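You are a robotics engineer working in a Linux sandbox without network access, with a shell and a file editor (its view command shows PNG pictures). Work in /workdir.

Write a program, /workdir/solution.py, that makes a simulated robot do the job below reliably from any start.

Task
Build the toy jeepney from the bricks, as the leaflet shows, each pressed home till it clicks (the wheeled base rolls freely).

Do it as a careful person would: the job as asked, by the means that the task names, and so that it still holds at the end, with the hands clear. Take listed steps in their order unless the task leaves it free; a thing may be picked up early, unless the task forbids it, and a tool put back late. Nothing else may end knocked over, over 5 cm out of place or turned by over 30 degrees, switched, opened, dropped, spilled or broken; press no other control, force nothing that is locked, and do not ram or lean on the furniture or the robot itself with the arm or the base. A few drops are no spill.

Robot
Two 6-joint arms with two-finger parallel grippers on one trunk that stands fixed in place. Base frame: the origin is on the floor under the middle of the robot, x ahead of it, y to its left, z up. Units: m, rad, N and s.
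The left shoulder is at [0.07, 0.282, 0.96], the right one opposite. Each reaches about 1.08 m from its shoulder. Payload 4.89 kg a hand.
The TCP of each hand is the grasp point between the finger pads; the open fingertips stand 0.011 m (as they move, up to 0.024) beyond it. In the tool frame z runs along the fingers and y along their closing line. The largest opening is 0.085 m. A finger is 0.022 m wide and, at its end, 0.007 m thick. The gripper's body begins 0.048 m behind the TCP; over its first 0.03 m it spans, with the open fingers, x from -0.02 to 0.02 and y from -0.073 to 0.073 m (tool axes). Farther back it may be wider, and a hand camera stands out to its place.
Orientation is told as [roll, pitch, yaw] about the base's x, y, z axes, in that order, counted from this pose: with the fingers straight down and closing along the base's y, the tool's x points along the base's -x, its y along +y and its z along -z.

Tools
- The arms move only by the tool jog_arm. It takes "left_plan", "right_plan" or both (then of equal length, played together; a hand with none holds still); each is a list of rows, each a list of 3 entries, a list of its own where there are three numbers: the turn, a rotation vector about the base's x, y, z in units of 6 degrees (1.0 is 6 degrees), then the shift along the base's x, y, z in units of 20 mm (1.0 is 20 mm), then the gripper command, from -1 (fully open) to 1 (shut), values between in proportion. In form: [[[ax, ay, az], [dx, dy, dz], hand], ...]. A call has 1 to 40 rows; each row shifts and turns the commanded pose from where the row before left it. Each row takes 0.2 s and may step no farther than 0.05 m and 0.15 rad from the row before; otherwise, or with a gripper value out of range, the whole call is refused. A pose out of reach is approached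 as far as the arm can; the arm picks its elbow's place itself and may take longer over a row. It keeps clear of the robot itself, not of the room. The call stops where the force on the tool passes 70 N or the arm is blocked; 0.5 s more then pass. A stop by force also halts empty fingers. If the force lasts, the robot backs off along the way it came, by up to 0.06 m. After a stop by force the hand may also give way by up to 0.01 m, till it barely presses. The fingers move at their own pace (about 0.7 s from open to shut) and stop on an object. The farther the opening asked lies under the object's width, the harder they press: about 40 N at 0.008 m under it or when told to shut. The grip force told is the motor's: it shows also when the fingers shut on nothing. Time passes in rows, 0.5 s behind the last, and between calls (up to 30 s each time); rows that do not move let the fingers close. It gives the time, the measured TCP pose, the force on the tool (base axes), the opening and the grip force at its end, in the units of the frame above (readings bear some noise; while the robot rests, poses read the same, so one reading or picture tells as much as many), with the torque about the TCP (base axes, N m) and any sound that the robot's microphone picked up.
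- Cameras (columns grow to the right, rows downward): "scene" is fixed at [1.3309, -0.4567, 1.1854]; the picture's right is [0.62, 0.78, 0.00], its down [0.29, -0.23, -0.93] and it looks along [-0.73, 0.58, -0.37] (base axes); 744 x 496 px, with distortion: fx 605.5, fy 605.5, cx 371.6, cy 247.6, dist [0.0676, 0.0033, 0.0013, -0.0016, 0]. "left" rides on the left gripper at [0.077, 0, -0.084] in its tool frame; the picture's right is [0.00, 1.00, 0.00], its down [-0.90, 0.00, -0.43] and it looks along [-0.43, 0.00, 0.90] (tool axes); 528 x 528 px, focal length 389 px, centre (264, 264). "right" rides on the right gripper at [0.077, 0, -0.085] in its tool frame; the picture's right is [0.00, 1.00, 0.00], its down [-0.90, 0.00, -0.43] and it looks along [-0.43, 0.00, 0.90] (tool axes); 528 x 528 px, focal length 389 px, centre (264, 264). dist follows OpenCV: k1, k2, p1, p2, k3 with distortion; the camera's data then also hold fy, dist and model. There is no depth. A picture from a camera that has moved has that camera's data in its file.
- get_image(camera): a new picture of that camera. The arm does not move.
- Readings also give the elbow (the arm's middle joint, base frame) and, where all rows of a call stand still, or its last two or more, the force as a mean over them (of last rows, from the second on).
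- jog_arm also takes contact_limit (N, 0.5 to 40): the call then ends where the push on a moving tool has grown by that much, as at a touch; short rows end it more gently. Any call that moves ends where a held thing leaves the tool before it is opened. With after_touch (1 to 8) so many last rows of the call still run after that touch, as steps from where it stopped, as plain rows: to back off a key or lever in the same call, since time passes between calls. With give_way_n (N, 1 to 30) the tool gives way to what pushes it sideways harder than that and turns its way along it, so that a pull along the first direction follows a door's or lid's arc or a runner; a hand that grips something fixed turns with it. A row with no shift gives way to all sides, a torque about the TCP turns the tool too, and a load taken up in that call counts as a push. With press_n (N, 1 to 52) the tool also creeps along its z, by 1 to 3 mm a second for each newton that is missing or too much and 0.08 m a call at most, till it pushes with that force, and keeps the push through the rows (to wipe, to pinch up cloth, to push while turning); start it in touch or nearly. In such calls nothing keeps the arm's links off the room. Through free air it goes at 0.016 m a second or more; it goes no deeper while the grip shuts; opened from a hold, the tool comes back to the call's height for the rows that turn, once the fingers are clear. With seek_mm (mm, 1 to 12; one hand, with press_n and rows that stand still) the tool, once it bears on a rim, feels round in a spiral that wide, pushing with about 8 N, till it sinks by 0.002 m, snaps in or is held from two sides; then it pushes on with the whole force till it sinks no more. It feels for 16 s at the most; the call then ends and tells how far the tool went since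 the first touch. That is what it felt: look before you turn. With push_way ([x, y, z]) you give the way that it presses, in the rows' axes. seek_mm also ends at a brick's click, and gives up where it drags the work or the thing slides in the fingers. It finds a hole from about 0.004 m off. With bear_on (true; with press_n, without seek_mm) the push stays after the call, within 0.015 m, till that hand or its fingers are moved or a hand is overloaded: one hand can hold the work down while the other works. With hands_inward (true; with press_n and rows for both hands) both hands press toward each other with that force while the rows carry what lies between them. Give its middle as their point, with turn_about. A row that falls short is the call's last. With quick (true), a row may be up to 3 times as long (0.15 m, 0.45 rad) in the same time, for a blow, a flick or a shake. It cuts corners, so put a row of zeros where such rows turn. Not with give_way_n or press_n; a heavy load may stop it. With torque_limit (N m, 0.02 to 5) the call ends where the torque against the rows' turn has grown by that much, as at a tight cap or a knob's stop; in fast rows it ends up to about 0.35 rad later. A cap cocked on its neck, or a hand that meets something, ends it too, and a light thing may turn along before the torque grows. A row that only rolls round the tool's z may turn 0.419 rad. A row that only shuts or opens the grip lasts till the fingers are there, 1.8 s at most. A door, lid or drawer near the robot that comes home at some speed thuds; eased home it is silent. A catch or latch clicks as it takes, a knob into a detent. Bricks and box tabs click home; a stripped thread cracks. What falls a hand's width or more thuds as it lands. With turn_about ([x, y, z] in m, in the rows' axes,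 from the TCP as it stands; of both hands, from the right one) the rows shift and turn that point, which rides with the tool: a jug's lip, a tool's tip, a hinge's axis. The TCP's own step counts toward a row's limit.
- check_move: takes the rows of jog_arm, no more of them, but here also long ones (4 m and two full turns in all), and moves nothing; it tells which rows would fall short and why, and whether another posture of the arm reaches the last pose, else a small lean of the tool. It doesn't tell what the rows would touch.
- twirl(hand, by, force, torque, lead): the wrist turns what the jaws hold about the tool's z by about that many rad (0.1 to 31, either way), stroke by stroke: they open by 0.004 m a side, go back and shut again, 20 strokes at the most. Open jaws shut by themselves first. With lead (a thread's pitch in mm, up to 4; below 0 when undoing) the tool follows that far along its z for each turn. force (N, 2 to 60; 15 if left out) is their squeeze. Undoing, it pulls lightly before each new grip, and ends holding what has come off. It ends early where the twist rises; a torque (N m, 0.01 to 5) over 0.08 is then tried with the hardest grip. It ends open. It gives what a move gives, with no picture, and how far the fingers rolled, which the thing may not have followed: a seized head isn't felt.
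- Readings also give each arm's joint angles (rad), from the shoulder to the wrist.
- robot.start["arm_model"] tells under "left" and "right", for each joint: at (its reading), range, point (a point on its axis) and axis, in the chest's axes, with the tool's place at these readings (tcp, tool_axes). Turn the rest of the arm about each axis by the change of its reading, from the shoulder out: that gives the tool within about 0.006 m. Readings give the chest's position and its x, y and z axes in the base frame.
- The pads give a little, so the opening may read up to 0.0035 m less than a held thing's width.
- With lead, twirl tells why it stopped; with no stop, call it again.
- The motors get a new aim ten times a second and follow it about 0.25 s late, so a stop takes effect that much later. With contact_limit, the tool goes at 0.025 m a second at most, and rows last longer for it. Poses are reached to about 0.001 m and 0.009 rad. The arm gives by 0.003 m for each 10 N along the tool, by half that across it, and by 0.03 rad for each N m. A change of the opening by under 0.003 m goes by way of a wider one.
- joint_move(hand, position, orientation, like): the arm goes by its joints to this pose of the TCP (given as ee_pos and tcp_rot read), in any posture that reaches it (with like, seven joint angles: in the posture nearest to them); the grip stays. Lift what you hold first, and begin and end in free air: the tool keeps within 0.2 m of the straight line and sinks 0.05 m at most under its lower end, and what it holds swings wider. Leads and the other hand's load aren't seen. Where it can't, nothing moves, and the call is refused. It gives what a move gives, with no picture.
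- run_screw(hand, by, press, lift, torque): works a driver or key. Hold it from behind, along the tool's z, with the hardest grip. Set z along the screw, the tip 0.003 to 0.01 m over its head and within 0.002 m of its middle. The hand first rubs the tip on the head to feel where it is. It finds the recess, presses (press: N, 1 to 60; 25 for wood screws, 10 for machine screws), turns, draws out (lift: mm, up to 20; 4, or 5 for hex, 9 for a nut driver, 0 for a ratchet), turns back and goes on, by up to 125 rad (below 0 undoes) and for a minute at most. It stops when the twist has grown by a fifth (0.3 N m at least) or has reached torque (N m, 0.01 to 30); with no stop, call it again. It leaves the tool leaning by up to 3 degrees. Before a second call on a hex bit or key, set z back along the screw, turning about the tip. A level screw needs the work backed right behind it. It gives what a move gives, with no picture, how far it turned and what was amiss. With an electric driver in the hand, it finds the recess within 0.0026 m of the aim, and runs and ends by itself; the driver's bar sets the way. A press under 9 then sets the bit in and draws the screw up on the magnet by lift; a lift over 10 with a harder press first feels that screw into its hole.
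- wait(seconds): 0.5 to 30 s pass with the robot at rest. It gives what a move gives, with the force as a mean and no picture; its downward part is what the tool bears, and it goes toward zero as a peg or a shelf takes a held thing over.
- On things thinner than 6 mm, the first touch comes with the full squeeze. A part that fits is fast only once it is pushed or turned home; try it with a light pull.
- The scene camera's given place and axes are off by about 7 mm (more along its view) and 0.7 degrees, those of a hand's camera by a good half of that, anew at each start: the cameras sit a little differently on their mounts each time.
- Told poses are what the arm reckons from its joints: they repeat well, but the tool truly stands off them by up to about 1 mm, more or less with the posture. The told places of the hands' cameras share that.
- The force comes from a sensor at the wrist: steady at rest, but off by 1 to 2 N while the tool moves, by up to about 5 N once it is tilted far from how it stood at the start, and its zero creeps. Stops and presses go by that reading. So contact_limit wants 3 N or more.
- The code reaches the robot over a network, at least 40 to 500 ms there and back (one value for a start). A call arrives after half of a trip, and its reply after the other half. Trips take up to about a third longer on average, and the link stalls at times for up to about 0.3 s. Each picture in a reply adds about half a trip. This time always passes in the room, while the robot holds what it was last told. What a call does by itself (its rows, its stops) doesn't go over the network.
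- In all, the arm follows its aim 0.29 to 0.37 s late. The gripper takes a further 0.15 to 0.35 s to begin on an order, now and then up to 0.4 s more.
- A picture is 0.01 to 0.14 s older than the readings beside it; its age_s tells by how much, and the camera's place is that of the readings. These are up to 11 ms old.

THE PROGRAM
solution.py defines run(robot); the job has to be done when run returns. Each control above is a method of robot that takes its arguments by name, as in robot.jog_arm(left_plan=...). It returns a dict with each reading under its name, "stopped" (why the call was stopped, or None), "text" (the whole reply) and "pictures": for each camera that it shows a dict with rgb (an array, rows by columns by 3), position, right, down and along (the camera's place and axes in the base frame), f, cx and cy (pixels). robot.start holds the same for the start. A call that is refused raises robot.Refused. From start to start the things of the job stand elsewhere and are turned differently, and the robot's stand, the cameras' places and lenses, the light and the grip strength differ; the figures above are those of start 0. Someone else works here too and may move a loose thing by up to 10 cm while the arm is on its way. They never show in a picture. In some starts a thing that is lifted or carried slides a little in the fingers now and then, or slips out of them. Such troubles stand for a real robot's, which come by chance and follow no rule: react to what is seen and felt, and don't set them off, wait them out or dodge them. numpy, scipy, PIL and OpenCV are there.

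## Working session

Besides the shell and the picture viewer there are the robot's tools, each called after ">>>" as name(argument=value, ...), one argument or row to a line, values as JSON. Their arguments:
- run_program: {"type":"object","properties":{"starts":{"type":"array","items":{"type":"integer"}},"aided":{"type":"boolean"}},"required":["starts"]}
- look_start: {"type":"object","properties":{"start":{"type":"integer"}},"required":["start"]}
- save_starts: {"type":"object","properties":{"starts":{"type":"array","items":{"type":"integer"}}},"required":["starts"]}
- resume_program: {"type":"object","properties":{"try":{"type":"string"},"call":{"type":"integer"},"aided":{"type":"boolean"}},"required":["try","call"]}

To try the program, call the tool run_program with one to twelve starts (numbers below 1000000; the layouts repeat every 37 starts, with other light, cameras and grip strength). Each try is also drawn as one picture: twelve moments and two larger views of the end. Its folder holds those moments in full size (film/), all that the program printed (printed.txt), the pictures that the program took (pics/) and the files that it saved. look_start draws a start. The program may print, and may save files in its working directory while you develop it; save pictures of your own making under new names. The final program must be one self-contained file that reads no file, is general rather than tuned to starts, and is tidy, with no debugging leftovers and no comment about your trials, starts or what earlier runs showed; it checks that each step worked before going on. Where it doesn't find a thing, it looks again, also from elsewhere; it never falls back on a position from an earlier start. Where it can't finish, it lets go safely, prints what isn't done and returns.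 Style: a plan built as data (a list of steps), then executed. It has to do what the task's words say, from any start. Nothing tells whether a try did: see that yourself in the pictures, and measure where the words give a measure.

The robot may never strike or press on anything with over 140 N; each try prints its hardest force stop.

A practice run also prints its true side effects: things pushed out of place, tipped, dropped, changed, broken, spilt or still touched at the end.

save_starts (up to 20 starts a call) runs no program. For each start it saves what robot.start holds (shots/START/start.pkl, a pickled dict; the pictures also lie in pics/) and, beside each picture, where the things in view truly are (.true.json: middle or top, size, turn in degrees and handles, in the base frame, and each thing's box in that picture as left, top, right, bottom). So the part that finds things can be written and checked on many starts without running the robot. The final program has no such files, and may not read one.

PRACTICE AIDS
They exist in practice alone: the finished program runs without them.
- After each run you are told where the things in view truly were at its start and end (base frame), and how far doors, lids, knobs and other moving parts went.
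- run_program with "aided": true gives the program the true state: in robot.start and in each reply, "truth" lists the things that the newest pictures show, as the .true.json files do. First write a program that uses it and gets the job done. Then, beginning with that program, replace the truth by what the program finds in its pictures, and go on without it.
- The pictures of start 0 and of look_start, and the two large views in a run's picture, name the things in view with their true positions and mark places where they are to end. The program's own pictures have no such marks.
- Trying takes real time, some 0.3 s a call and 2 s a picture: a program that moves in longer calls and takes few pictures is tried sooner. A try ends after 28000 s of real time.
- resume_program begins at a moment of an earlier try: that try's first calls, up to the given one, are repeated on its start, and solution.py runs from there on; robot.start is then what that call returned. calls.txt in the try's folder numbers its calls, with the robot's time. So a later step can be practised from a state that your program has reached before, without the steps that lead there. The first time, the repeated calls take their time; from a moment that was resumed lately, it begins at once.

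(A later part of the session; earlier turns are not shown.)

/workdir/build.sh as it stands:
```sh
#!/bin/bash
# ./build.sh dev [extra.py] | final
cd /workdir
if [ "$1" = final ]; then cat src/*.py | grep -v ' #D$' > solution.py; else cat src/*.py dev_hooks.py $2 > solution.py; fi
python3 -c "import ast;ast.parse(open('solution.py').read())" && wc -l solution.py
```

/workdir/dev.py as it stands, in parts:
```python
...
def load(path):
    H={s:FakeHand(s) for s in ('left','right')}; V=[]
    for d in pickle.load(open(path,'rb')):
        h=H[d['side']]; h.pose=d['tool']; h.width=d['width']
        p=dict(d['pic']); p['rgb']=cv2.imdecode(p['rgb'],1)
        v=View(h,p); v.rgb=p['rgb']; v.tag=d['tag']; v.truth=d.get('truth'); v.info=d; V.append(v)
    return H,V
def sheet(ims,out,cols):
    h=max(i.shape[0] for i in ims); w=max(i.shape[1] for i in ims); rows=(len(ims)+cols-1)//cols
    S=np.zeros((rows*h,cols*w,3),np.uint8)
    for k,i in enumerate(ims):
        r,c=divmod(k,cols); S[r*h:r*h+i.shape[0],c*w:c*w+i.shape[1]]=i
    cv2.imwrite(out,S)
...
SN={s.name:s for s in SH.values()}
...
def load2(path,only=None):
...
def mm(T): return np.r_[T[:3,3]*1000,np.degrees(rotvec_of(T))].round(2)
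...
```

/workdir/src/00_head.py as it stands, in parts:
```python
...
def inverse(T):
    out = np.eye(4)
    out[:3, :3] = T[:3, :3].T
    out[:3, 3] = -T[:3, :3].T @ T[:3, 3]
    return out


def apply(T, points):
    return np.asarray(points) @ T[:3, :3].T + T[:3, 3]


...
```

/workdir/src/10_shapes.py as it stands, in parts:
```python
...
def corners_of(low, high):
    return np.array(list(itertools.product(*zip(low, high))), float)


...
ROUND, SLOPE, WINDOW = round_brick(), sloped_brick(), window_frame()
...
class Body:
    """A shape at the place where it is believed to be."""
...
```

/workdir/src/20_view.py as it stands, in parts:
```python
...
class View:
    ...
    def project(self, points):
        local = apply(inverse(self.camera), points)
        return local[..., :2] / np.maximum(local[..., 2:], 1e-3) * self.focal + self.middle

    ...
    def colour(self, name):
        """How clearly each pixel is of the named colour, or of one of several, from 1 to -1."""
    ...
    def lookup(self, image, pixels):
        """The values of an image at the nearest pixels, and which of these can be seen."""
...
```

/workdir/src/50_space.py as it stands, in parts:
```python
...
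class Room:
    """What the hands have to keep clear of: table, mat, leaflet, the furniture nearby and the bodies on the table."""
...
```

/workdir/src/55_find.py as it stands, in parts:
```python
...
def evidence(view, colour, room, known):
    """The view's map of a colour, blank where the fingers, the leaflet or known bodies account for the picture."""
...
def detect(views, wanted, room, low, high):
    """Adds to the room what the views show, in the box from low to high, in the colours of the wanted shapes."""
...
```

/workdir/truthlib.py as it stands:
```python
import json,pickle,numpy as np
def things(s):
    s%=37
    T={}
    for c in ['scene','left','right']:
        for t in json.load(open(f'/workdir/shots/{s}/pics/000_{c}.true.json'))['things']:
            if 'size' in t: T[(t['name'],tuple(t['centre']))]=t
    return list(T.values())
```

```bash
cd /workdir && head -32 runs/026_start16/log.txt | cut -c1-170; python3 - <<'E'
from dev import *
R=pickle.load(open('runs/026_start16/room.pkl','rb'))
print(mm(R['mat']))
for n_,p,s in R['bodies']: print(n_,mm(p),round(s,2))
D=pickle.load(open('runs/026_start16/data.pkl','rb'))
for i,d in enumerate(D[:60]):
    W=[(np.round(t['centre'],3).tolist(),t.get('tilt')) for t in d['truth'] or [] if 'window' in t['name']]
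    print(i,d['side'],d['tool'][:3,3].round(2),W)
E
```

```text
   98 calibrated [0.8, 0.75, 0.8, 0.8, 0.83, 0.82, 0.75, 0.83]
   98 survey 14 bodies; min score 1.11 [array([-0.8, -2.4, -7.2, -0. ,  0.3, -0.2]), array([ 1.1,  2. , -4.6, -0. ,  0.1,  0.3])]
   98 STEP 0 red two-by-four brick
  133 inspect 21 red two-by-four brick [1.83, 1.83] err [-0.1  0.7 -0.2] tilt 0
  133   offset [157.3   3.1 -31.8  -0.    0.  143.6] side 172.8 high -31.8
  133 move red two-by-four brick left direct tool tilt 0
  138    track 22 brick 0.92 [ 0.2  0.2 -0.  -0.   0.   0.1] 
  142   down [-0.  -0.6  0.4  0.1  0.   0.4]
  145     > heard: thud w 63.7
  145   width 63.7 of 63.5 28.0
  146    track 23 brick 0.83 [ 0.1 -0.1 -0.1 -0.2  0.   0.1] 
  152    track 24 brick 0.78 [ 0.   0.1  0.   0.  -0.   0.1] 
  152    track 24 base 0.82 [ 0.3  0.2  0.   0.1 -0.  -0.1] 
  152   offset [ 0.8 -0.4 19.9 -0.2  0.3  0.2] side 0.9 high 19.9
  154    track 25 brick 0.80 [ 0.  0.  0. -0. -0.  0.] 
  154    track 25 base 0.83 [-0.1 -0.1 -0.  -0.  -0.   0. ] 
  154   offset [ 0.2 -0.1  7.5 -0.   0.1 -0. ] side 0.2 high 7.5
  156   lined up [-0.09, 0.01, -0.0] tol 0.28
  158     > stopped in row 7 (left hand): touch w 63.7
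  158    track 26 brick 0.81 [ 0.  0.  0. -0. -0.  0.] 
  158    track 26 base 0.82 [ 0.4 -0.3  0.   0.   0.  -0. ] 
  158   offset [ 0.   0.   3.5 -0.1  0.   0. ] side 0.1 high 3.5
  160   press 14 [ 0.1  0.6 11.8] 0 sunk 0.8
  162   press 20 [-0.2  1.5 18.6] 0 sunk 0.7
  163   eased [-0.7  1.9 21.1] 0
  163    track 27 brick 0.82 [ 0.  -0.1 -0.  -0.   0.  -0. ] 
  163    track 27 base 0.82 [ 1.9  0.1 -0.1  0.   0.  -0. ] 
  163   offset [ 0.  -0.   2.8 -0.1 -0.3  0. ] side 0.0 high 2.8
  169    track 28 base 0.82 [-0.4 -0.  -0.2  0.  -0.  -0. ] 
  169    track 28 brick 0.83 [ 0.   0.1  0.1  0.1 -0.   0.1] 
  169   offset [ 0.1  0.1  2.9 -0.1 -0.4  0.1] side 0.1 high 2.9
  175     > stopped in row 9 (left hand): touch w 0.0
[718.24  97.68 720.     0.     0.    -0.14]
wheeled base [687.91 178.37 729.18   0.01   0.03  12.86] 1.27
red one-by-two brick [635.93  82.52 729.23  -0.    -0.01 133.86] 1.77
red two-by-four brick [812.66 193.5  729.24  -0.01  -0.03 156.55] 1.72
red two-by-four brick [876.79 -15.1  729.24  -0.02   0.02 142.75] 1.86
blue two-by-four brick [996.48  69.92 729.27  -0.01  -0.03 160.2 ] 1.82
green sloped brick [509.13  57.56 729.31  -0.02  -0.02 -61.72] 1.8
green two-by-two brick [430.22  -5.38 729.29   0.    -0.01  17.14] 1.79
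yellow round brick [896.71 160.63 729.02  -0.    -0.    -0.92] 1.72
yellow round brick [740.83  79.57 729.16  -0.01  -0.     1.51] 1.61
yellow two-by-six plate [447.1  226.4  729.47  -0.     0.02  67.14] 1.73
yellow two-by-six plate [369.54 101.85 720.53   0.    -0.01 108.44] 1.36
white window frame [549.01 183.46 729.26   0.01  -0.    91.25] 1.63
white window frame [1098.72 -219.45  720.     -0.      0.     88.64] 1.11
orange two-by-two brick [625.    19.71 729.1   -0.02  -0.01  77.71] 1.8
0 right [ 0.5  -0.05  1.1 ] [([0.767, -0.06, 0.75], 0), ([0.417, -0.051, 0.75], 0), ([0.549, 0.183, 0.75], 0)]
1 right [ 0.78 -0.12  1.08] [([0.767, -0.06, 0.75], 0), ([0.417, -0.051, 0.75], 0), ([0.549, 0.183, 0.75], 0)]
2 left [0.45 0.25 1.1 ] [([0.767, -0.06, 0.75], 0), ([0.417, -0.051, 0.75], 0), ([0.549, 0.183, 0.75], 0)]
3 left [0.65 0.1  1.1 ] [([0.767, -0.06, 0.75], 0), ([0.417, -0.051, 0.75], 0), ([0.549, 0.183, 0.75], 0)]
4 left [0.36 0.07 1.  ] [([0.767, -0.06, 0.75], 0), ([0.417, -0.051, 0.75], 0), ([0.549, 0.183, 0.75], 0)]
5 left [0.4  0.16 1.  ] [([0.767, -0.06, 0.75], 0), ([0.417, -0.051, 0.75], 0), ([0.549, 0.183, 0.75], 0)]
6 left [0.59 0.16 1.  ] [([0.767, -0.06, 0.75], 0), ([0.417, -0.051, 0.75], 0), ([0.549, 0.183, 0.75], 0)]
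7 left [0.68 0.11 1.  ] [([0.767, -0.06, 0.75], 0), ([0.417, -0.051, 0.75], 0), ([0.549, 0.183, 0.75], 0)]
8 left [0.86 0.15 1.  ] [([0.767, -0.06, 0.75], 0), ([0.417, -0.051, 0.75], 0), ([0.549, 0.183, 0.75], 0)]
9 left [0.76 0.12 1.  ] [([0.767, -0.06, 0.75], 0), ([0.417, -0.051, 0.75], 0), ([0.549, 0.183, 0.75], 0)]
10 left [0.88 0.14 0.97] [([0.767, -0.06, 0.75], 0), ([0.417, -0.051, 0.75], 0), ([0.549, 0.183, 0.75], 0)]
11 left [0.83 0.04 0.93] [([0.767, -0.06, 0.75], 0), ([0.417, -0.051, 0.75], 0), ([0.549, 0.183, 0.75], 0)]
12 right [0.69 0.18 0.84] [([0.767, -0.06, 0.75], 0), ([0.417, -0.051, 0.75], 0), ([0.549, 0.183, 0.75], 0)]
13 right [0.68 0.18 0.84] [([0.767, -0.06, 0.75], 0), ([0.417, -0.051, 0.75], 0), ([0.549, 0.183, 0.75], 0)]
14 right [0.69 0.17 0.84] [([0.767, -0.06, 0.75], 0), ([0.417, -0.051, 0.75], 0), ([0.549, 0.183, 0.75], 0)]
15 right [0.64 0.17 0.83] [([0.767, -0.06, 0.75], 0), ([0.417, -0.051, 0.75], 0), ([0.549, 0.183, 0.75], 0)]
16 left [0.69 0.17 0.84] [([0.767, -0.06, 0.75], 0), ([0.417, -0.051, 0.75], 0), ([0.549, 0.183, 0.75], 0)]
17 left [0.68 0.17 0.84] [([0.767, -0.06, 0.75], 0), ([0.417, -0.051, 0.75], 0), ([0.549, 0.183, 0.75], 0)]
18 left [0.68 0.18 0.84] [([0.767, -0.06, 0.75], 0), ([0.417, -0.051, 0.75], 0), ([0.549, 0.183, 0.75], 0)]
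19 left [0.65 0.14 0.83] [([0.767, -0.06, 0.75], 0), ([0.417, -0.051, 0.75], 0), ([0.549, 0.183, 0.75], 0)]
20 left [0.82 0.21 0.82] [([0.767, -0.06, 0.75], 0), ([0.417, -0.051, 0.75], 0), ([0.549, 0.183, 0.75], 0)]
21 left [0.82 0.18 0.82] [([0.767, -0.06, 0.75], 0), ([0.417, -0.051, 0.75], 0), ([0.549, 0.183, 0.75], 0)]
22 left [0.81 0.19 0.8 ] [([0.767, -0.06, 0.75], 0), ([0.417, -0.051, 0.75], 0), ([0.549, 0.183, 0.75], 0)]
23 left [0.81 0.19 0.81] [([0.842, 0.061, 0.008], 90), ([0.417, -0.051, 0.75], 0), ([0.549, 0.183, 0.75], 0)]
24 left [0.66 0.16 0.81] [([0.842, 0.061, 0.008], 90), ([0.417, -0.051, 0.75], 0), ([0.549, 0.183, 0.75], 0)]
25 left [0.66 0.16 0.79] [([0.842, 0.061, 0.008], 90), ([0.417, -0.051, 0.75], 0), ([0.549, 0.183, 0.75], 0)]
26 left [0.66 0.16 0.79] [([0.842, 0.061, 0.008], 90), ([0.417, -0.051, 0.75], 0), ([0.549, 0.183, 0.75], 0)]
27 left [0.66 0.16 0.79] [([0.842, 0.061, 0.008], 90), ([0.417, -0.051, 0.75], 0), ([0.549, 0.183, 0.75], 0)]
28 left [0.66 0.16 0.82] [([0.842, 0.061, 0.008], 90), ([0.417, -0.051, 0.75], 0), ([0.549, 0.183, 0.75], 0)]
29 left [0.66 0.16 0.83] [([0.842, 0.061, 0.008], 90), ([0.417, -0.051, 0.75], 0), ([0.549, 0.183, 0.75], 0)]
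30 right [ 0.88 -0.    0.82] [([0.842, 0.061, 0.008], 90), ([0.417, -0.051, 0.75], 0), ([0.549, 0.183, 0.75], 0)]
31 right [ 0.89 -0.02  0.82] [([0.842, 0.061, 0.008], 90), ([0.417, -0.051, 0.75], 0), ([0.549, 0.183, 0.75], 0)]
32 right [ 0.88 -0.02  0.8 ] [([0.842, 0.061, 0.008], 90), ([0.417, -0.051, 0.75], 0), ([0.549, 0.183, 0.75], 0)]
33 right [ 0.88 -0.02  0.81] [([0.842, 0.061, 0.008], 90), ([0.417, -0.051, 0.75], 0), ([0.549, 0.183, 0.75], 0)]
34 right [0.66 0.19 0.82] [([0.842, 0.061, 0.008], 90), ([0.417, -0.051, 0.75], 0), ([0.549, 0.183, 0.75], 0)]
35 right [0.66 0.19 0.79] [([0.842, 0.061, 0.008], 90), ([0.417, -0.051, 0.75], 0), ([0.549, 0.183, 0.75], 0)]
36 right [0.66 0.19 0.79] [([0.842, 0.061, 0.008], 90), ([0.417, -0.051, 0.75], 0), ([0.549, 0.183, 0.75], 0)]
37 right [0.66 0.19 0.79] [([0.842, 0.061, 0.008], 90), ([0.417, -0.051, 0.75], 0), ([0.549, 0.183, 0.75], 0)]
38 right [0.66 0.19 0.82] [([0.842, 0.061, 0.008], 90), ([0.417, -0.051, 0.75], 0), ([0.549, 0.183, 0.75], 0)]
39 right [0.66 0.19 0.82] [([0.842, 0.061, 0.008], 90), ([0.417, -0.051, 0.75], 0), ([0.549, 0.183, 0.75], 0)]
40 left [0.99 0.07 0.82] [([0.842, 0.061, 0.008], 90), ([0.417, -0.051, 0.75], 0), ([0.549, 0.183, 0.75], 0)]
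41 left [0.98 0.09 0.81] [([0.842, 0.061, 0.008], 90), ([0.417, -0.051, 0.75], 0), ([0.549, 0.183, 0.75], 0)]
42 left [0.99 0.07 0.8 ] [([0.842, 0.061, 0.008], 90), ([0.417, -0.051, 0.75], 0), ([0.549, 0.183, 0.75], 0)]
43 left [0.99 0.07 0.81] [([0.842, 0.061, 0.008], 90), ([0.417, -0.051, 0.75], 0), ([0.549, 0.183, 0.75], 0)]
44 left [0.81 0.1  0.81] [([0.842, 0.061, 0.008], 90), ([0.417, -0.051, 0.75], 0), ([0.549, 0.183, 0.75], 0)]
45 left [0.83 0.1  0.82] [([0.842, 0.061, 0.008], 90), ([0.417, -0.051, 0.75], 0), ([0.549, 0.183, 0.75], 0)]
46 left [0.82 0.08 0.82] [([0.842, 0.061, 0.008], 90), ([0.417, -0.051, 0.75], 0), ([0.549, 0.183, 0.75], 0)]
47 left [0.82 0.1  0.8 ] [([0.842, 0.061, 0.008], 90), ([0.417, -0.051, 0.75], 0), ([0.549, 0.183, 0.75], 0)]
48 left [0.82 0.1  0.81] [([0.842, 0.061, 0.008], 90), ([0.417, -0.051, 0.75], 0), ([0.549, 0.183, 0.75], 0)]
49 left [0.71 0.18 0.83] [([0.842, 0.061, 0.008], 90), ([0.417, -0.051, 0.75], 0), ([0.549, 0.183, 0.75], 0)]
50 left [0.71 0.18 0.79] [([0.842, 0.061, 0.008], 90), ([0.417, -0.051, 0.75], 0), ([0.549, 0.183, 0.75], 0)]
51 left [0.71 0.18 0.79] [([0.842, 0.061, 0.008], 90), ([0.417, -0.051, 0.75], 0), ([0.549, 0.183, 0.75], 0)]
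52 left [0.71 0.18 0.79] [([0.842, 0.061, 0.008], 90), ([0.417, -0.051, 0.75], 0), ([0.549, 0.183, 0.75], 0)]
53 left [0.71 0.18 0.82] [([0.842, 0.061, 0.008], 90), ([0.417, -0.051, 0.75], 0), ([0.549, 0.183, 0.75], 0)]
54 left [0.71 0.18 0.82] [([0.842, 0.061, 0.008], 90), ([0.417, -0.051, 0.75], 0), ([0.549, 0.183, 0.75], 0)]
55 right [0.44 0.01 0.82] [([0.842, 0.061, 0.008], 90), ([0.417, -0.051, 0.75], 0), ([0.549, 0.183, 0.75], 0)]
56 right [ 0.44 -0.02  0.82] [([0.842, 0.061, 0.008], 90), ([0.417, -0.051, 0.75], 0), ([0.549, 0.183, 0.75], 0)]
57 left [ 0.43 -0.01  0.8 ] [([0.842, 0.061, 0.008], 90), ([0.417, -0.051, 0.75], 0), ([0.549, 0.183, 0.75], 0)]
58 left [ 0.43 -0.01  0.81] [([0.842, 0.061, 0.008], 90), ([0.417, -0.051, 0.75], 0), ([0.549, 0.183, 0.75], 0)]
59 left [0.75 0.19 0.83] [([0.842, 0.061, 0.008], 90), ([0.417, -0.051, 0.75], 0), ([0.549, 0.183, 0.75], 0)]
```

View /workdir/runs/026_start16/film.png

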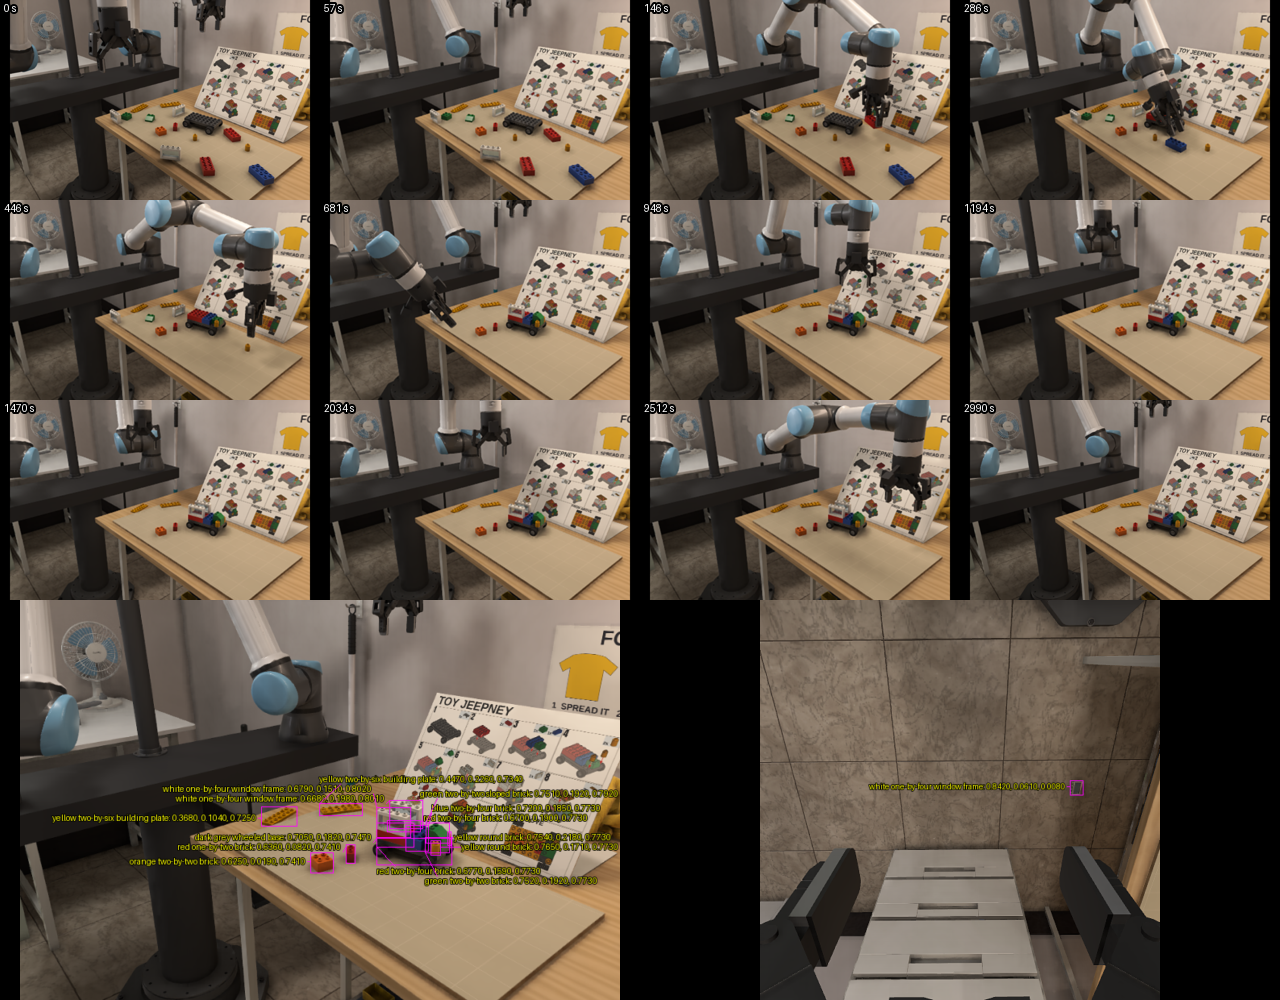

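```bash
cd /workdir && cat > t45.py <<'E'
from dev import *
run=sys.argv[1]
D=pickle.load(open(run+'/data.pkl','rb')); N=[i for i,d in enumerate(D) if not d['bodies']][:12]; del D
H,V=load2(run,only=N); V=[V[n] for n in N]; R=pickle.load(open(run+'/room.pkl','rb'))
room=Room(R['mat'],R['leaflet']); room.bodies=[Body(SN[n],p,2) for n,p,s in R['bodies'] if 'white' not in n]
c=apply(room.mat, corners_of((-0.5, -0.32, 0.006), (0.5, 0.3, 0.04)))
import dev
_id=identify
def ident(places,*a):
    b=_id(places,*a); print('try',apply(inverse(room.mat),places[0]),places[0],b.middle,'%.2f'%b.score); return b
dev.identify=ident
F=detect(V,[WINDOW]*3,room,c.min(0),c.max(0))
ims=[]
for v in V[:12]:
    e=evidence(v,'white',room,[b for b in room.bodies if b.shape is not WINDOW]); im=(v.rgb[...,::-1]*.5).astype(np.float32); im[...,1]+=np.clip(e,0,1)*130
    ims.append(cv2.resize(np.clip(im,0,255).astype(np.uint8),(440,440)))
sheet(ims,'/tmp/z.png',4)
E
python3 t45.py runs/026_start16
```

```text
try [-0.17   0.084  0.038] [0.549 0.182 0.758] [0.549 0.183 0.749] 1.64
try [ 0.046 -0.163  0.038] [ 0.764 -0.065  0.758] [ 0.766 -0.062  0.746] 1.24
try [ 0.158 -0.302  0.038] [ 0.875 -0.204  0.758] [ 0.888 -0.214  0.739] 0.93
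try [ 0.369 -0.303  0.038] [ 1.086 -0.206  0.758] [ 1.103 -0.223  0.739] 1.05
try [ 0.39  -0.307  0.006] [ 1.107 -0.21   0.726] [ 1.099 -0.219  0.739] 1.11
try [ 0.263 -0.306  0.014] [ 0.981 -0.209  0.734] [ 0.991 -0.209  0.739] 0.98
try [-0.303 -0.152  0.038] [ 0.415 -0.054  0.758] [ 0.418 -0.055  0.747] 0.95
```

View /tmp/z.png

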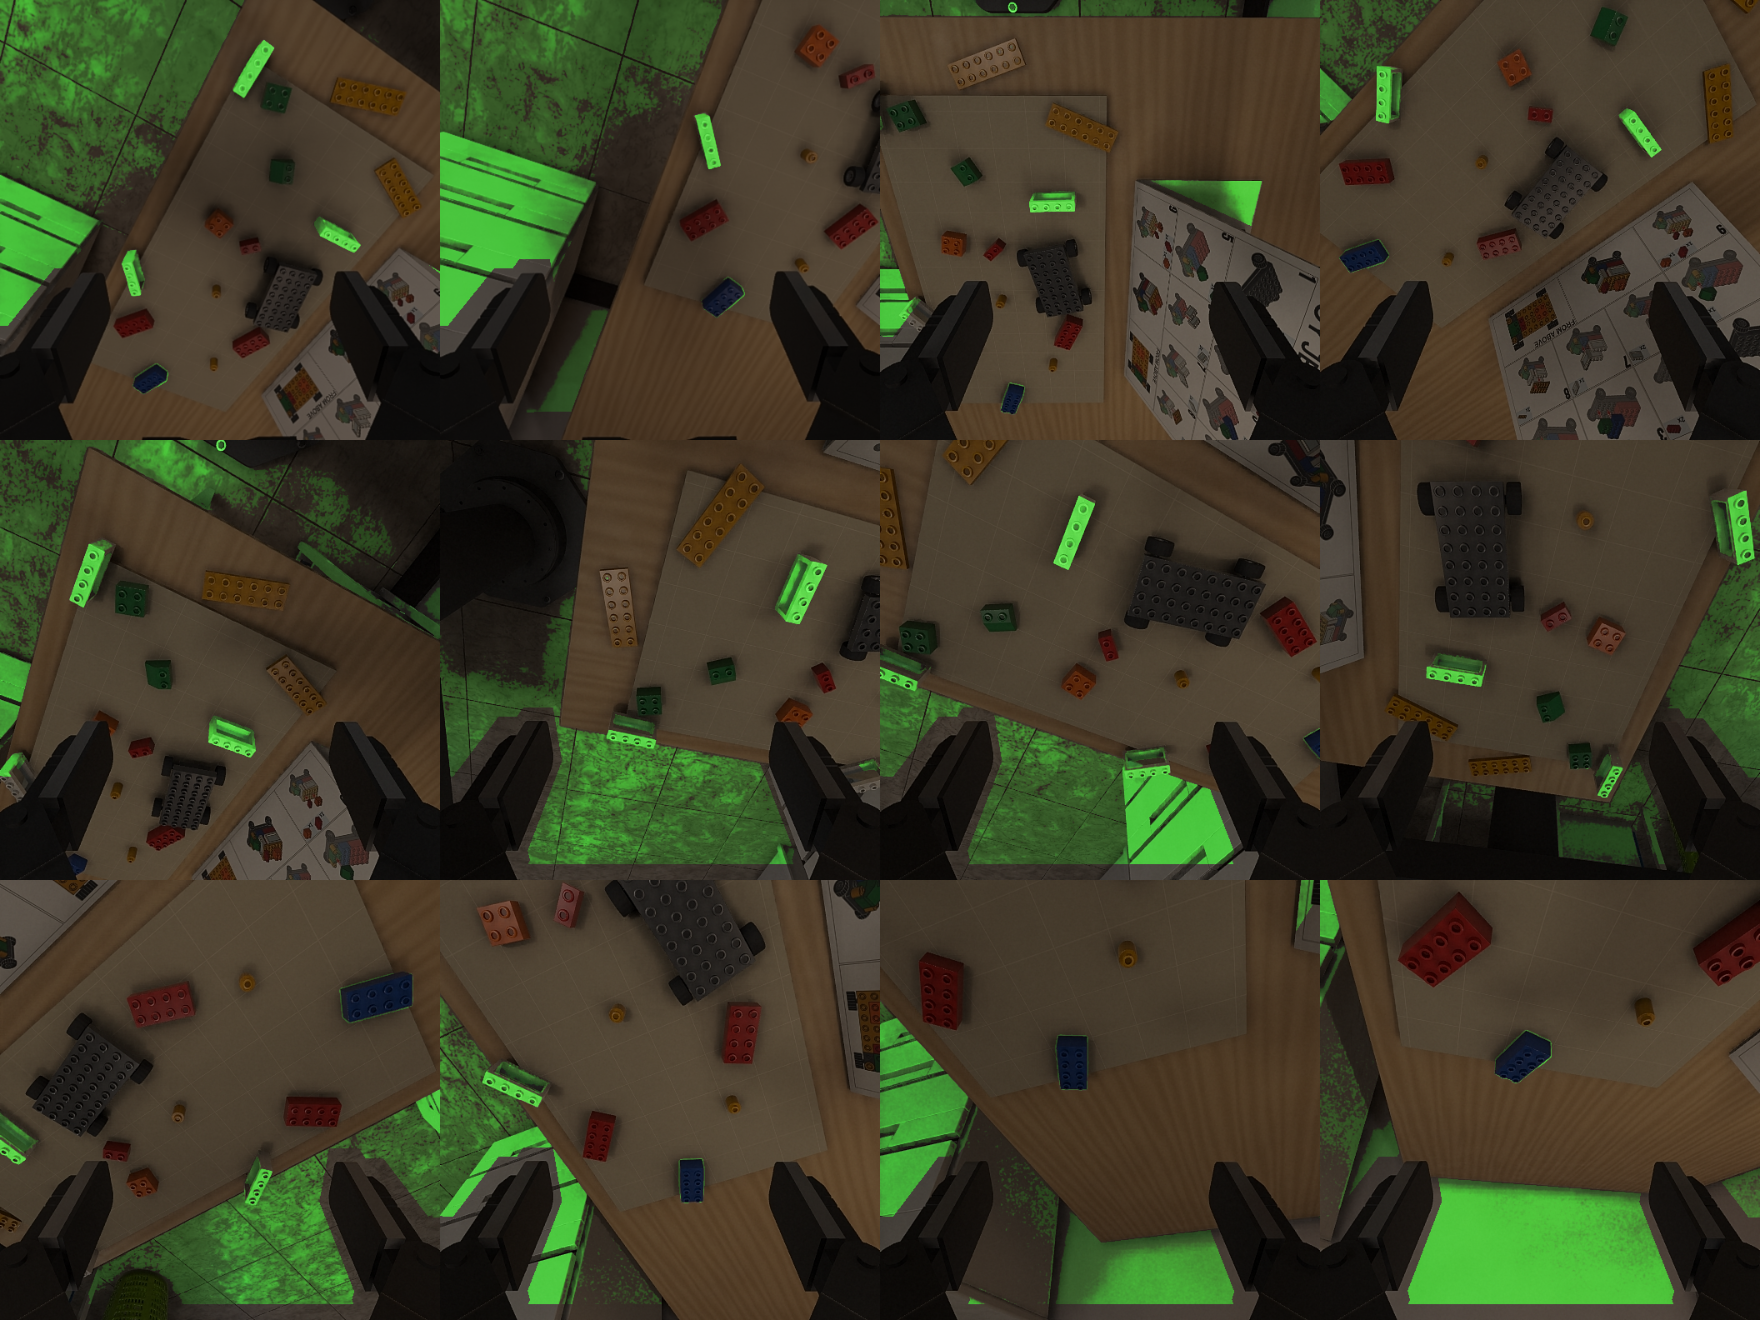

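```bash
cd /workdir && cat > t46.py <<'E'
from dev import *
ims=[]
for run in sys.argv[1:]:
    H,V=load2(run,only=list(range(12))); R=pickle.load(open(run+'/room.pkl','rb')); mat=R['mat']
    g=np.stack(np.meshgrid(np.arange(-.6,.8,.003),np.arange(.6,-.35,-.003),[0.]),-1)[:,:,0]; P=apply(mat,g)
    tot=np.zeros(g.shape[:2]); cnt=np.zeros(g.shape[:2])
    for v in V[:12]:
        a,ok=v.lookup(v.colour('ground'),v.project(P)); tot+=a*ok; cnt+=ok
    m=tot/(cnt+.01); im=np.dstack([np.clip(128+127*m,0,255)]*3).astype(np.uint8); im[cnt==0]=(80,0,0)
    xs=g[0,:,0]; ys=g[:,0,1]
    col=m[:,(xs>-.25)&(xs<.25)].mean(1); row=m[(ys>-.12)&(ys<.1)].mean(0)
    print(run,'y min %.3f'%ys[col>0.2].min(),'x %.3f %.3f'%(xs[row>0.2].min(),xs[row>0.2].max()),mm(mat))
    ims.append(im)
sheet(ims,'/tmp/z.png',4)
E
python3 t46.py runs/026_* runs/022_start{0,17,22,27,28,34}; grep -n "jog_arm\|get_image" runs/026_start16/calls.txt | sed -n 52,66p | cut -c1-150
```

```text
runs/026_start16 y min -0.192 x -0.573 0.798 [718.24  97.68 720.     0.     0.    -0.14]
runs/026_start18 y min -0.195 x -0.402 0.798 [715.68 100.24 720.     0.     0.    -0.14]
runs/026_start24 y min -0.189 x -0.402 0.798 [711.84 -14.32 720.     0.     0.   -45.1 ]
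runs/026_start26 y min -0.192 x -0.402 0.798 [666.4   47.12 720.     0.     0.    -0.14]
runs/026_start29 y min -0.192 x -0.399 0.798 [663.84  48.4  720.     0.     0.    -0.14]
runs/026_start3 y min -0.192 x -0.411 0.798 [670.24  48.4  720.     0.     0.    -0.14]
runs/022_start0 y min -0.198 x -0.396 0.798 [661.28 152.08 720.     0.     0.    -0.14]
runs/022_start17 y min -0.198 x -0.396 0.798 [855.84 134.8  720.     0.     0.   -44.83]
runs/022_start22 y min -0.189 x -0.396 0.798 [661.28  45.84 720.     0.     0.    -0.14]
runs/022_start27 y min -0.198 x -0.408 0.798 [791.84  56.72 720.     0.     0.   -45.38]
runs/022_start28 y min -0.198 x -0.573 0.798 [715.68 148.24 720.     0.     0.    -0.69]
runs/022_start34 y min -0.192 x -0.399 0.798 [782.24  58.64 720.     0.     0.   -44.83]
52:52 138.4 s get_image
53:53 139.8 s jog_arm
54:54 142.3 s jog_arm
55:55 144.6 s jog_arm
56:56 146.2 s jog_arm
57:57 146.3 s get_image
58:58 151.5 s jog_arm
59:59 151.6 s get_image
60:60 153.1 s jog_arm
61:61 154.5 s jog_arm
62:62 154.6 s get_image
63:63 156.0 s jog_arm
64:64 158.0 s jog_arm
65:65 158.1 s get_image
66:66 160.1 s jog_arm
```

View /tmp/z.png

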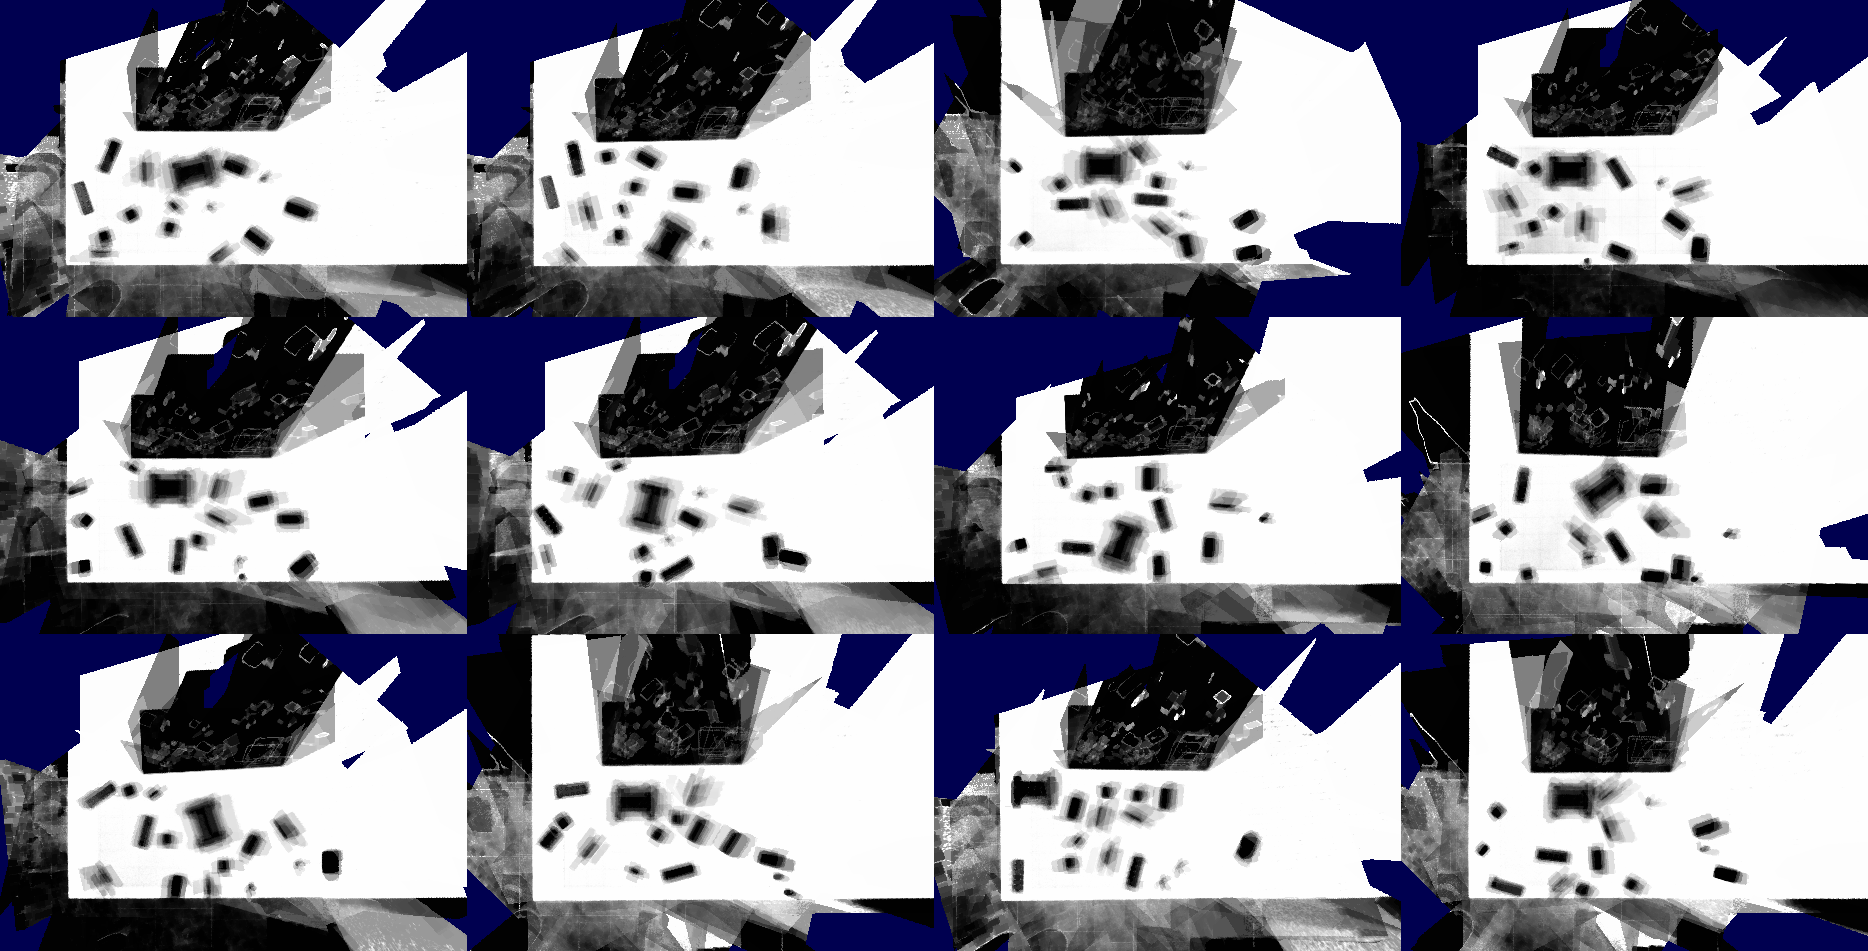

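```bash
cd /workdir && cat src/20_view.py; cat > t47.py <<'E'
import pickle,sys,numpy as np,glob
for run in sorted(glob.glob('runs/02[256]_*')):
    D=pickle.load(open(run+'/data.pkl','rb'))
    last={}
    for i,(a,b) in enumerate(zip(D,D[1:])):
        A=[t for t in a['truth'] or [] if 'size' in t]; B=[t for t in b['truth'] or [] if 'size' in t]
        for t in B:
            same=[s for s in A if s['name']==t['name']]
            if len(same)!=len([s for s in B if s['name']==t['name']]): continue
            s=min(same,key=lambda s:np.linalg.norm(np.subtract(s['centre'],t['centre'])))
            d=np.linalg.norm(np.subtract(s['centre'],t['centre']))
            far=min(np.linalg.norm(x['tool'][:3,3]-c) for x in (a,b) for c in (s['centre'],t['centre']))
            if d>0.004 and far>0.11 and not (a['held'] or b['held']) or d>.004 and far>.15: print(run,i,t['name'],s['centre'],t['centre'],'d %.3f far %.2f'%(d,far),a['held'],b['held'],a['done'])
E
python3 t47.py | cut -c1-220
```

```text
# ---------------------------------------------------------------- pictures

def camera_pose(picture):
    return np.vstack([np.column_stack([picture[key] for key in ("right", "down", "along", "position")]), [0, 0, 0, 1]])


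class View:
    """One picture of a hand's camera, with the place it was taken from."""

    def __init__(self, hand, picture):
        self.hand, self.opening, self.tool = hand, hand.width, hand.pose
        self.told = self.tool @ hand.told_mount
        self.focal = picture["f"]
        self.middle = np.array([picture["cx"], picture["cy"]]) - 0.5
        self.smooth = cv2.GaussianBlur(picture["rgb"].astype(np.float32), (0, 0), 0.7)
        self.log = np.log(self.smooth + 6)
        self.maps = {}

    @property
    def camera(self):
        return self.told @ self.hand.mount

    def project(self, points):
        local = apply(inverse(self.camera), points)
        return local[..., :2] / np.maximum(local[..., 2:], 1e-3) * self.focal + self.middle

    def ray(self, pixel):
        return self.camera[:3, :3] @ np.append((np.asarray(pixel) - self.middle) / self.focal, 1)

    def on_plane(self, pixel, z):
        eye, ray = self.camera[:3, 3], self.ray(pixel)
        return eye + ray * (z - eye[2]) / min(ray[2], -1e-3)

    def shows(self, body, margin=20):
        return np.abs(self.project(body.middle) - self.middle).max() < self.middle[0] + margin

    def is_close(self, body):
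        return np.linalg.norm(body.middle - self.camera[:3, 3]) < 0.27

    def may_hide(self, other, body):
        sight = [b.middle - self.camera[:3, 3] for b in (other, body)]
        spread = sum((np.linalg.norm(b.shape.size) / 2 + 0.01) / np.linalg.norm(s) for b, s in zip((other, body), sight))
        return other is not body and np.linalg.norm(unit(sight[0]) - unit(sight[1])) < spread

    def outline(self, corner_sets):
        """Mask of the pixels covered by convex bodies, each given by its corners."""
        mask = np.zeros(self.log.shape[:2], np.uint8)
        for corners in corner_sets:
            pixels = np.clip(self.project(corners), -4000, 4000)
            cv2.fillConvexPoly(mask, cv2.convexHull(np.round(pixels * 8).astype(np.int32)), 1, shift=3)
        return mask

    @property
    def free(self):
        """Mask of the pixels that the hand's own fingers leave free."""
        key = ("free", self.hand.mount.tobytes())
        if key not in self.maps:
            margin = self.hand.doubt
            boxes = finger_boxes(self.opening) + [((-0.015, -0.075, -0.08), (0.015, 0.075, -0.050))]
            corners = [apply(self.tool, box_surface(np.subtract(low, margin), np.add(high, margin), 1))
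                       for low, high in boxes]
            self.maps[key] = 1 - self.outline(corners)
        return self.maps[key]

    def between_fingers(self, points):
        """Which points lie between the fingers, and so in front of their pads in the picture."""
        local = apply(inverse(self.tool), points)
        return (np.abs(local[:, 1]) < self.opening / 2 + 0.0015) & (local[:, 2] < tip_length(self.opening) + 0.018)

    def colour(self, name):
        """How clearly each pixel is of the named colour, or of one of several, from 1 to -1."""
        if " " in name:
            return np.max([self.colour(one) for one in name.split()], axis=0)
        if name not in self.maps:
            relative = self.log - self.hand.mat_colour
            if name in COLOUR_TABLES:
                cells = (relative[..., ::2] - relative[..., 1:2] + COLOUR_RANGE) / COLOUR_STEP
                image = cv2.remap(COLOUR_TABLES[name], cells.astype(np.float32), None, cv2.INTER_LINEAR,
                                  borderMode=cv2.BORDER_REPLICATE)
                if name != "grey":
                    stud_gap = np.ones((int(0.005 * self.focal / max(self.told[2, 3] - MAT_Z, 0.12)) * 2 + 1,) * 2)
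                    image = np.maximum(image, cv2.morphologyEx(image, cv2.MORPH_CLOSE, stud_gap).clip(None, 0.2))
                self.maps[name] = image
            else:
                likely = np.interp(relative.mean(axis=2), *GREY_LIGHTNESS[name])
                self.maps[name] = np.minimum(self.colour("grey"), likely).astype(np.float32)
        return self.maps[name]

    def lookup(self, image, pixels):
        """The values of an image at the nearest pixels, and which of these can be seen."""
        u, v = np.moveaxis(np.round(pixels).astype(int), -1, 0)
        rows, columns = image.shape[:2]
        inside = (u >= 0) & (u < columns) & (v >= 0) & (v < rows)
        u, v = np.clip(u, 0, columns - 1), np.clip(v, 0, rows - 1)
        return image[v, u], inside & (self.free[v, u] > 0)


runs/022_start27 67 white one-by-four window frame [0.533, 0.296, 0.732] [0.533, 0.297, 0.728] d 0.004 far 0.49 yellow round brick None 4
runs/022_start34 96 white one-by-four window frame [0.869, 0.129, 0.75] [0.873, 0.125, 0.75] d 0.006 far 0.17 yellow round brick None 5
runs/025_start13 75 orange two-by-two brick [0.721, 0.038, 0.741] [0.631, 0.055, 0.741] d 0.092 far 0.11 None None 3
runs/026_start16 22 white one-by-four window frame [0.767, -0.06, 0.75] [0.842, 0.061, 0.008] d 0.756 far 0.26 None red two-by-four brick 0
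```

```bash
cd /workdir && cat > solution.py <<'E'
def run(robot):
    for k in range(12):
        robot.wait(seconds=30)
    r=robot.get_image(camera='scene')
    print(r['t'],[(t['centre'],t.get('tilt'),t.get('yaw')) for t in r['truth'] if 'window' in t['name']])
E
python3 - <<'E'
import pickle
D=pickle.load(open('runs/026_start16/data.pkl','rb'))
for i in (0,10,16,20,21,22): print([t for t in D[i]['truth'] if 'window' in t['name']][0])
E
```

```text
{'name': 'white one-by-four window frame', 'centre': [0.767, -0.06, 0.75], 'size': [0.064, 0.016, 0.043], 'yaw': 37.0, 'tilt': 0, 'foot_top_z': [0.729, 0.772]}
{'name': 'white one-by-four window frame', 'centre': [0.767, -0.06, 0.75], 'size': [0.064, 0.016, 0.043], 'yaw': 37.0, 'tilt': 0, 'foot_top_z': [0.729, 0.772]}
{'name': 'white one-by-four window frame', 'centre': [0.767, -0.06, 0.75], 'size': [0.064, 0.016, 0.043], 'yaw': 37.0, 'tilt': 0, 'foot_top_z': [0.729, 0.772]}
{'name': 'white one-by-four window frame', 'centre': [0.767, -0.06, 0.75], 'size': [0.064, 0.016, 0.043], 'yaw': 37.0, 'tilt': 0, 'foot_top_z': [0.729, 0.772]}
{'name': 'white one-by-four window frame', 'centre': [0.767, -0.06, 0.75], 'size': [0.064, 0.016, 0.043], 'yaw': 37.0, 'tilt': 0, 'foot_top_z': [0.729, 0.772]}
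{'name': 'white one-by-four window frame', 'centre': [0.767, -0.06, 0.75], 'size': [0.064, 0.016, 0.043], 'yaw': 37.0, 'tilt': 0, 'foot_top_z': [0.729, 0.772]}
```

>>> run_program(
  starts=[16],
  aided=true,
)

```text
start 16: the program crashed; ended at 367 s after 13 calls; force stops 0; side effects: none; picture: runs/027_start16/film.png
truly, at the start (base frame, m): dark grey wheeled base middle [0.688, 0.178, 0.747], turned 13.0 degrees; red two-by-four brick middle [0.877, -0.016, 0.741], turned 143.0 degrees; red two-by-four brick middle [0.813, 0.193, 0.741], turned 156.0 degrees; blue two-by-four brick middle [0.997, 0.069, 0.741], turned 160.0 degrees; green two-by-two brick middle [0.43, -0.006, 0.741], turned 17.0 degrees; yellow round brick middle [0.741, 0.079, 0.741], turned 112.0 degrees; yellow round brick middle [0.897, 0.16, 0.741], turned -148.0 degrees; green two-by-two sloped brick middle [0.509, 0.057, 0.741], turned -62.0 degrees; white one-by-four window frame middle [0.767, -0.06, 0.75], turned 37.0 degrees; white one-by-four window frame middle [0.417, -0.051, 0.75], turned 178.0 degrees; white one-by-four window frame middle [0.549, 0.183, 0.75], turned 91.0 degrees; yellow two-by-six building plate middle [0.447, 0.226, 0.734], turned 67.0 degrees; yellow two-by-six building plate middle [0.368, 0.104, 0.725], turned 108.0 degrees; orange two-by-two brick middle [0.625, 0.019, 0.741], turned -12.0 degrees; red one-by-two brick middle [0.636, 0.082, 0.741], turned -46.0 degrees; jeepney leaflet middle [0.735, 0.399, 0.853], turned 0.0 degrees
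truly, at the end (base frame, m): dark grey wheeled base middle [0.688, 0.178, 0.747], turned 13.0 degrees; red two-by-four brick middle [0.877, -0.016, 0.741], turned 143.0 degrees; red two-by-four brick middle [0.813, 0.193, 0.741], turned 156.0 degrees; blue two-by-four brick middle [0.997, 0.069, 0.741], turned 160.0 degrees; green two-by-two brick middle [0.43, -0.006, 0.741], turned 17.0 degrees; yellow round brick middle [0.741, 0.079, 0.741], turned 112.0 degrees; yellow round brick middle [0.897, 0.16, 0.741], turned -148.0 degrees; green two-by-two sloped brick middle [0.509, 0.057, 0.741], turned -62.0 degrees; white one-by-four window frame middle [0.767, -0.06, 0.75], turned 37.0 degrees; white one-by-four window frame middle [0.417, -0.051, 0.75], turned 178.0 degrees; white one-by-four window frame middle [0.549, 0.183, 0.75], turned 91.0 degrees; yellow two-by-six building plate middle [0.447, 0.226, 0.734], turned 67.0 degrees; yellow two-by-six building plate middle [0.368, 0.104, 0.725], turned 108.0 degrees; orange two-by-two brick middle [0.625, 0.019, 0.741], turned -12.0 degrees; red one-by-two brick middle [0.636, 0.082, 0.741], turned -46.0 degrees; jeepney leaflet middle [0.735, 0.399, 0.853], turned 0.0 degrees
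Traceback (most recent call last):
  File "solution.py", line 5, in run
    print(r['t'],[(t['centre'],t.get('tilt'),t.get('yaw')) for t in r['truth'] if 'window' in t['name']])
          ~^^^^^
KeyError: 't'
```

```bash
cd /workdir && ./build.sh dev
```

```text
2136 solution.py
```

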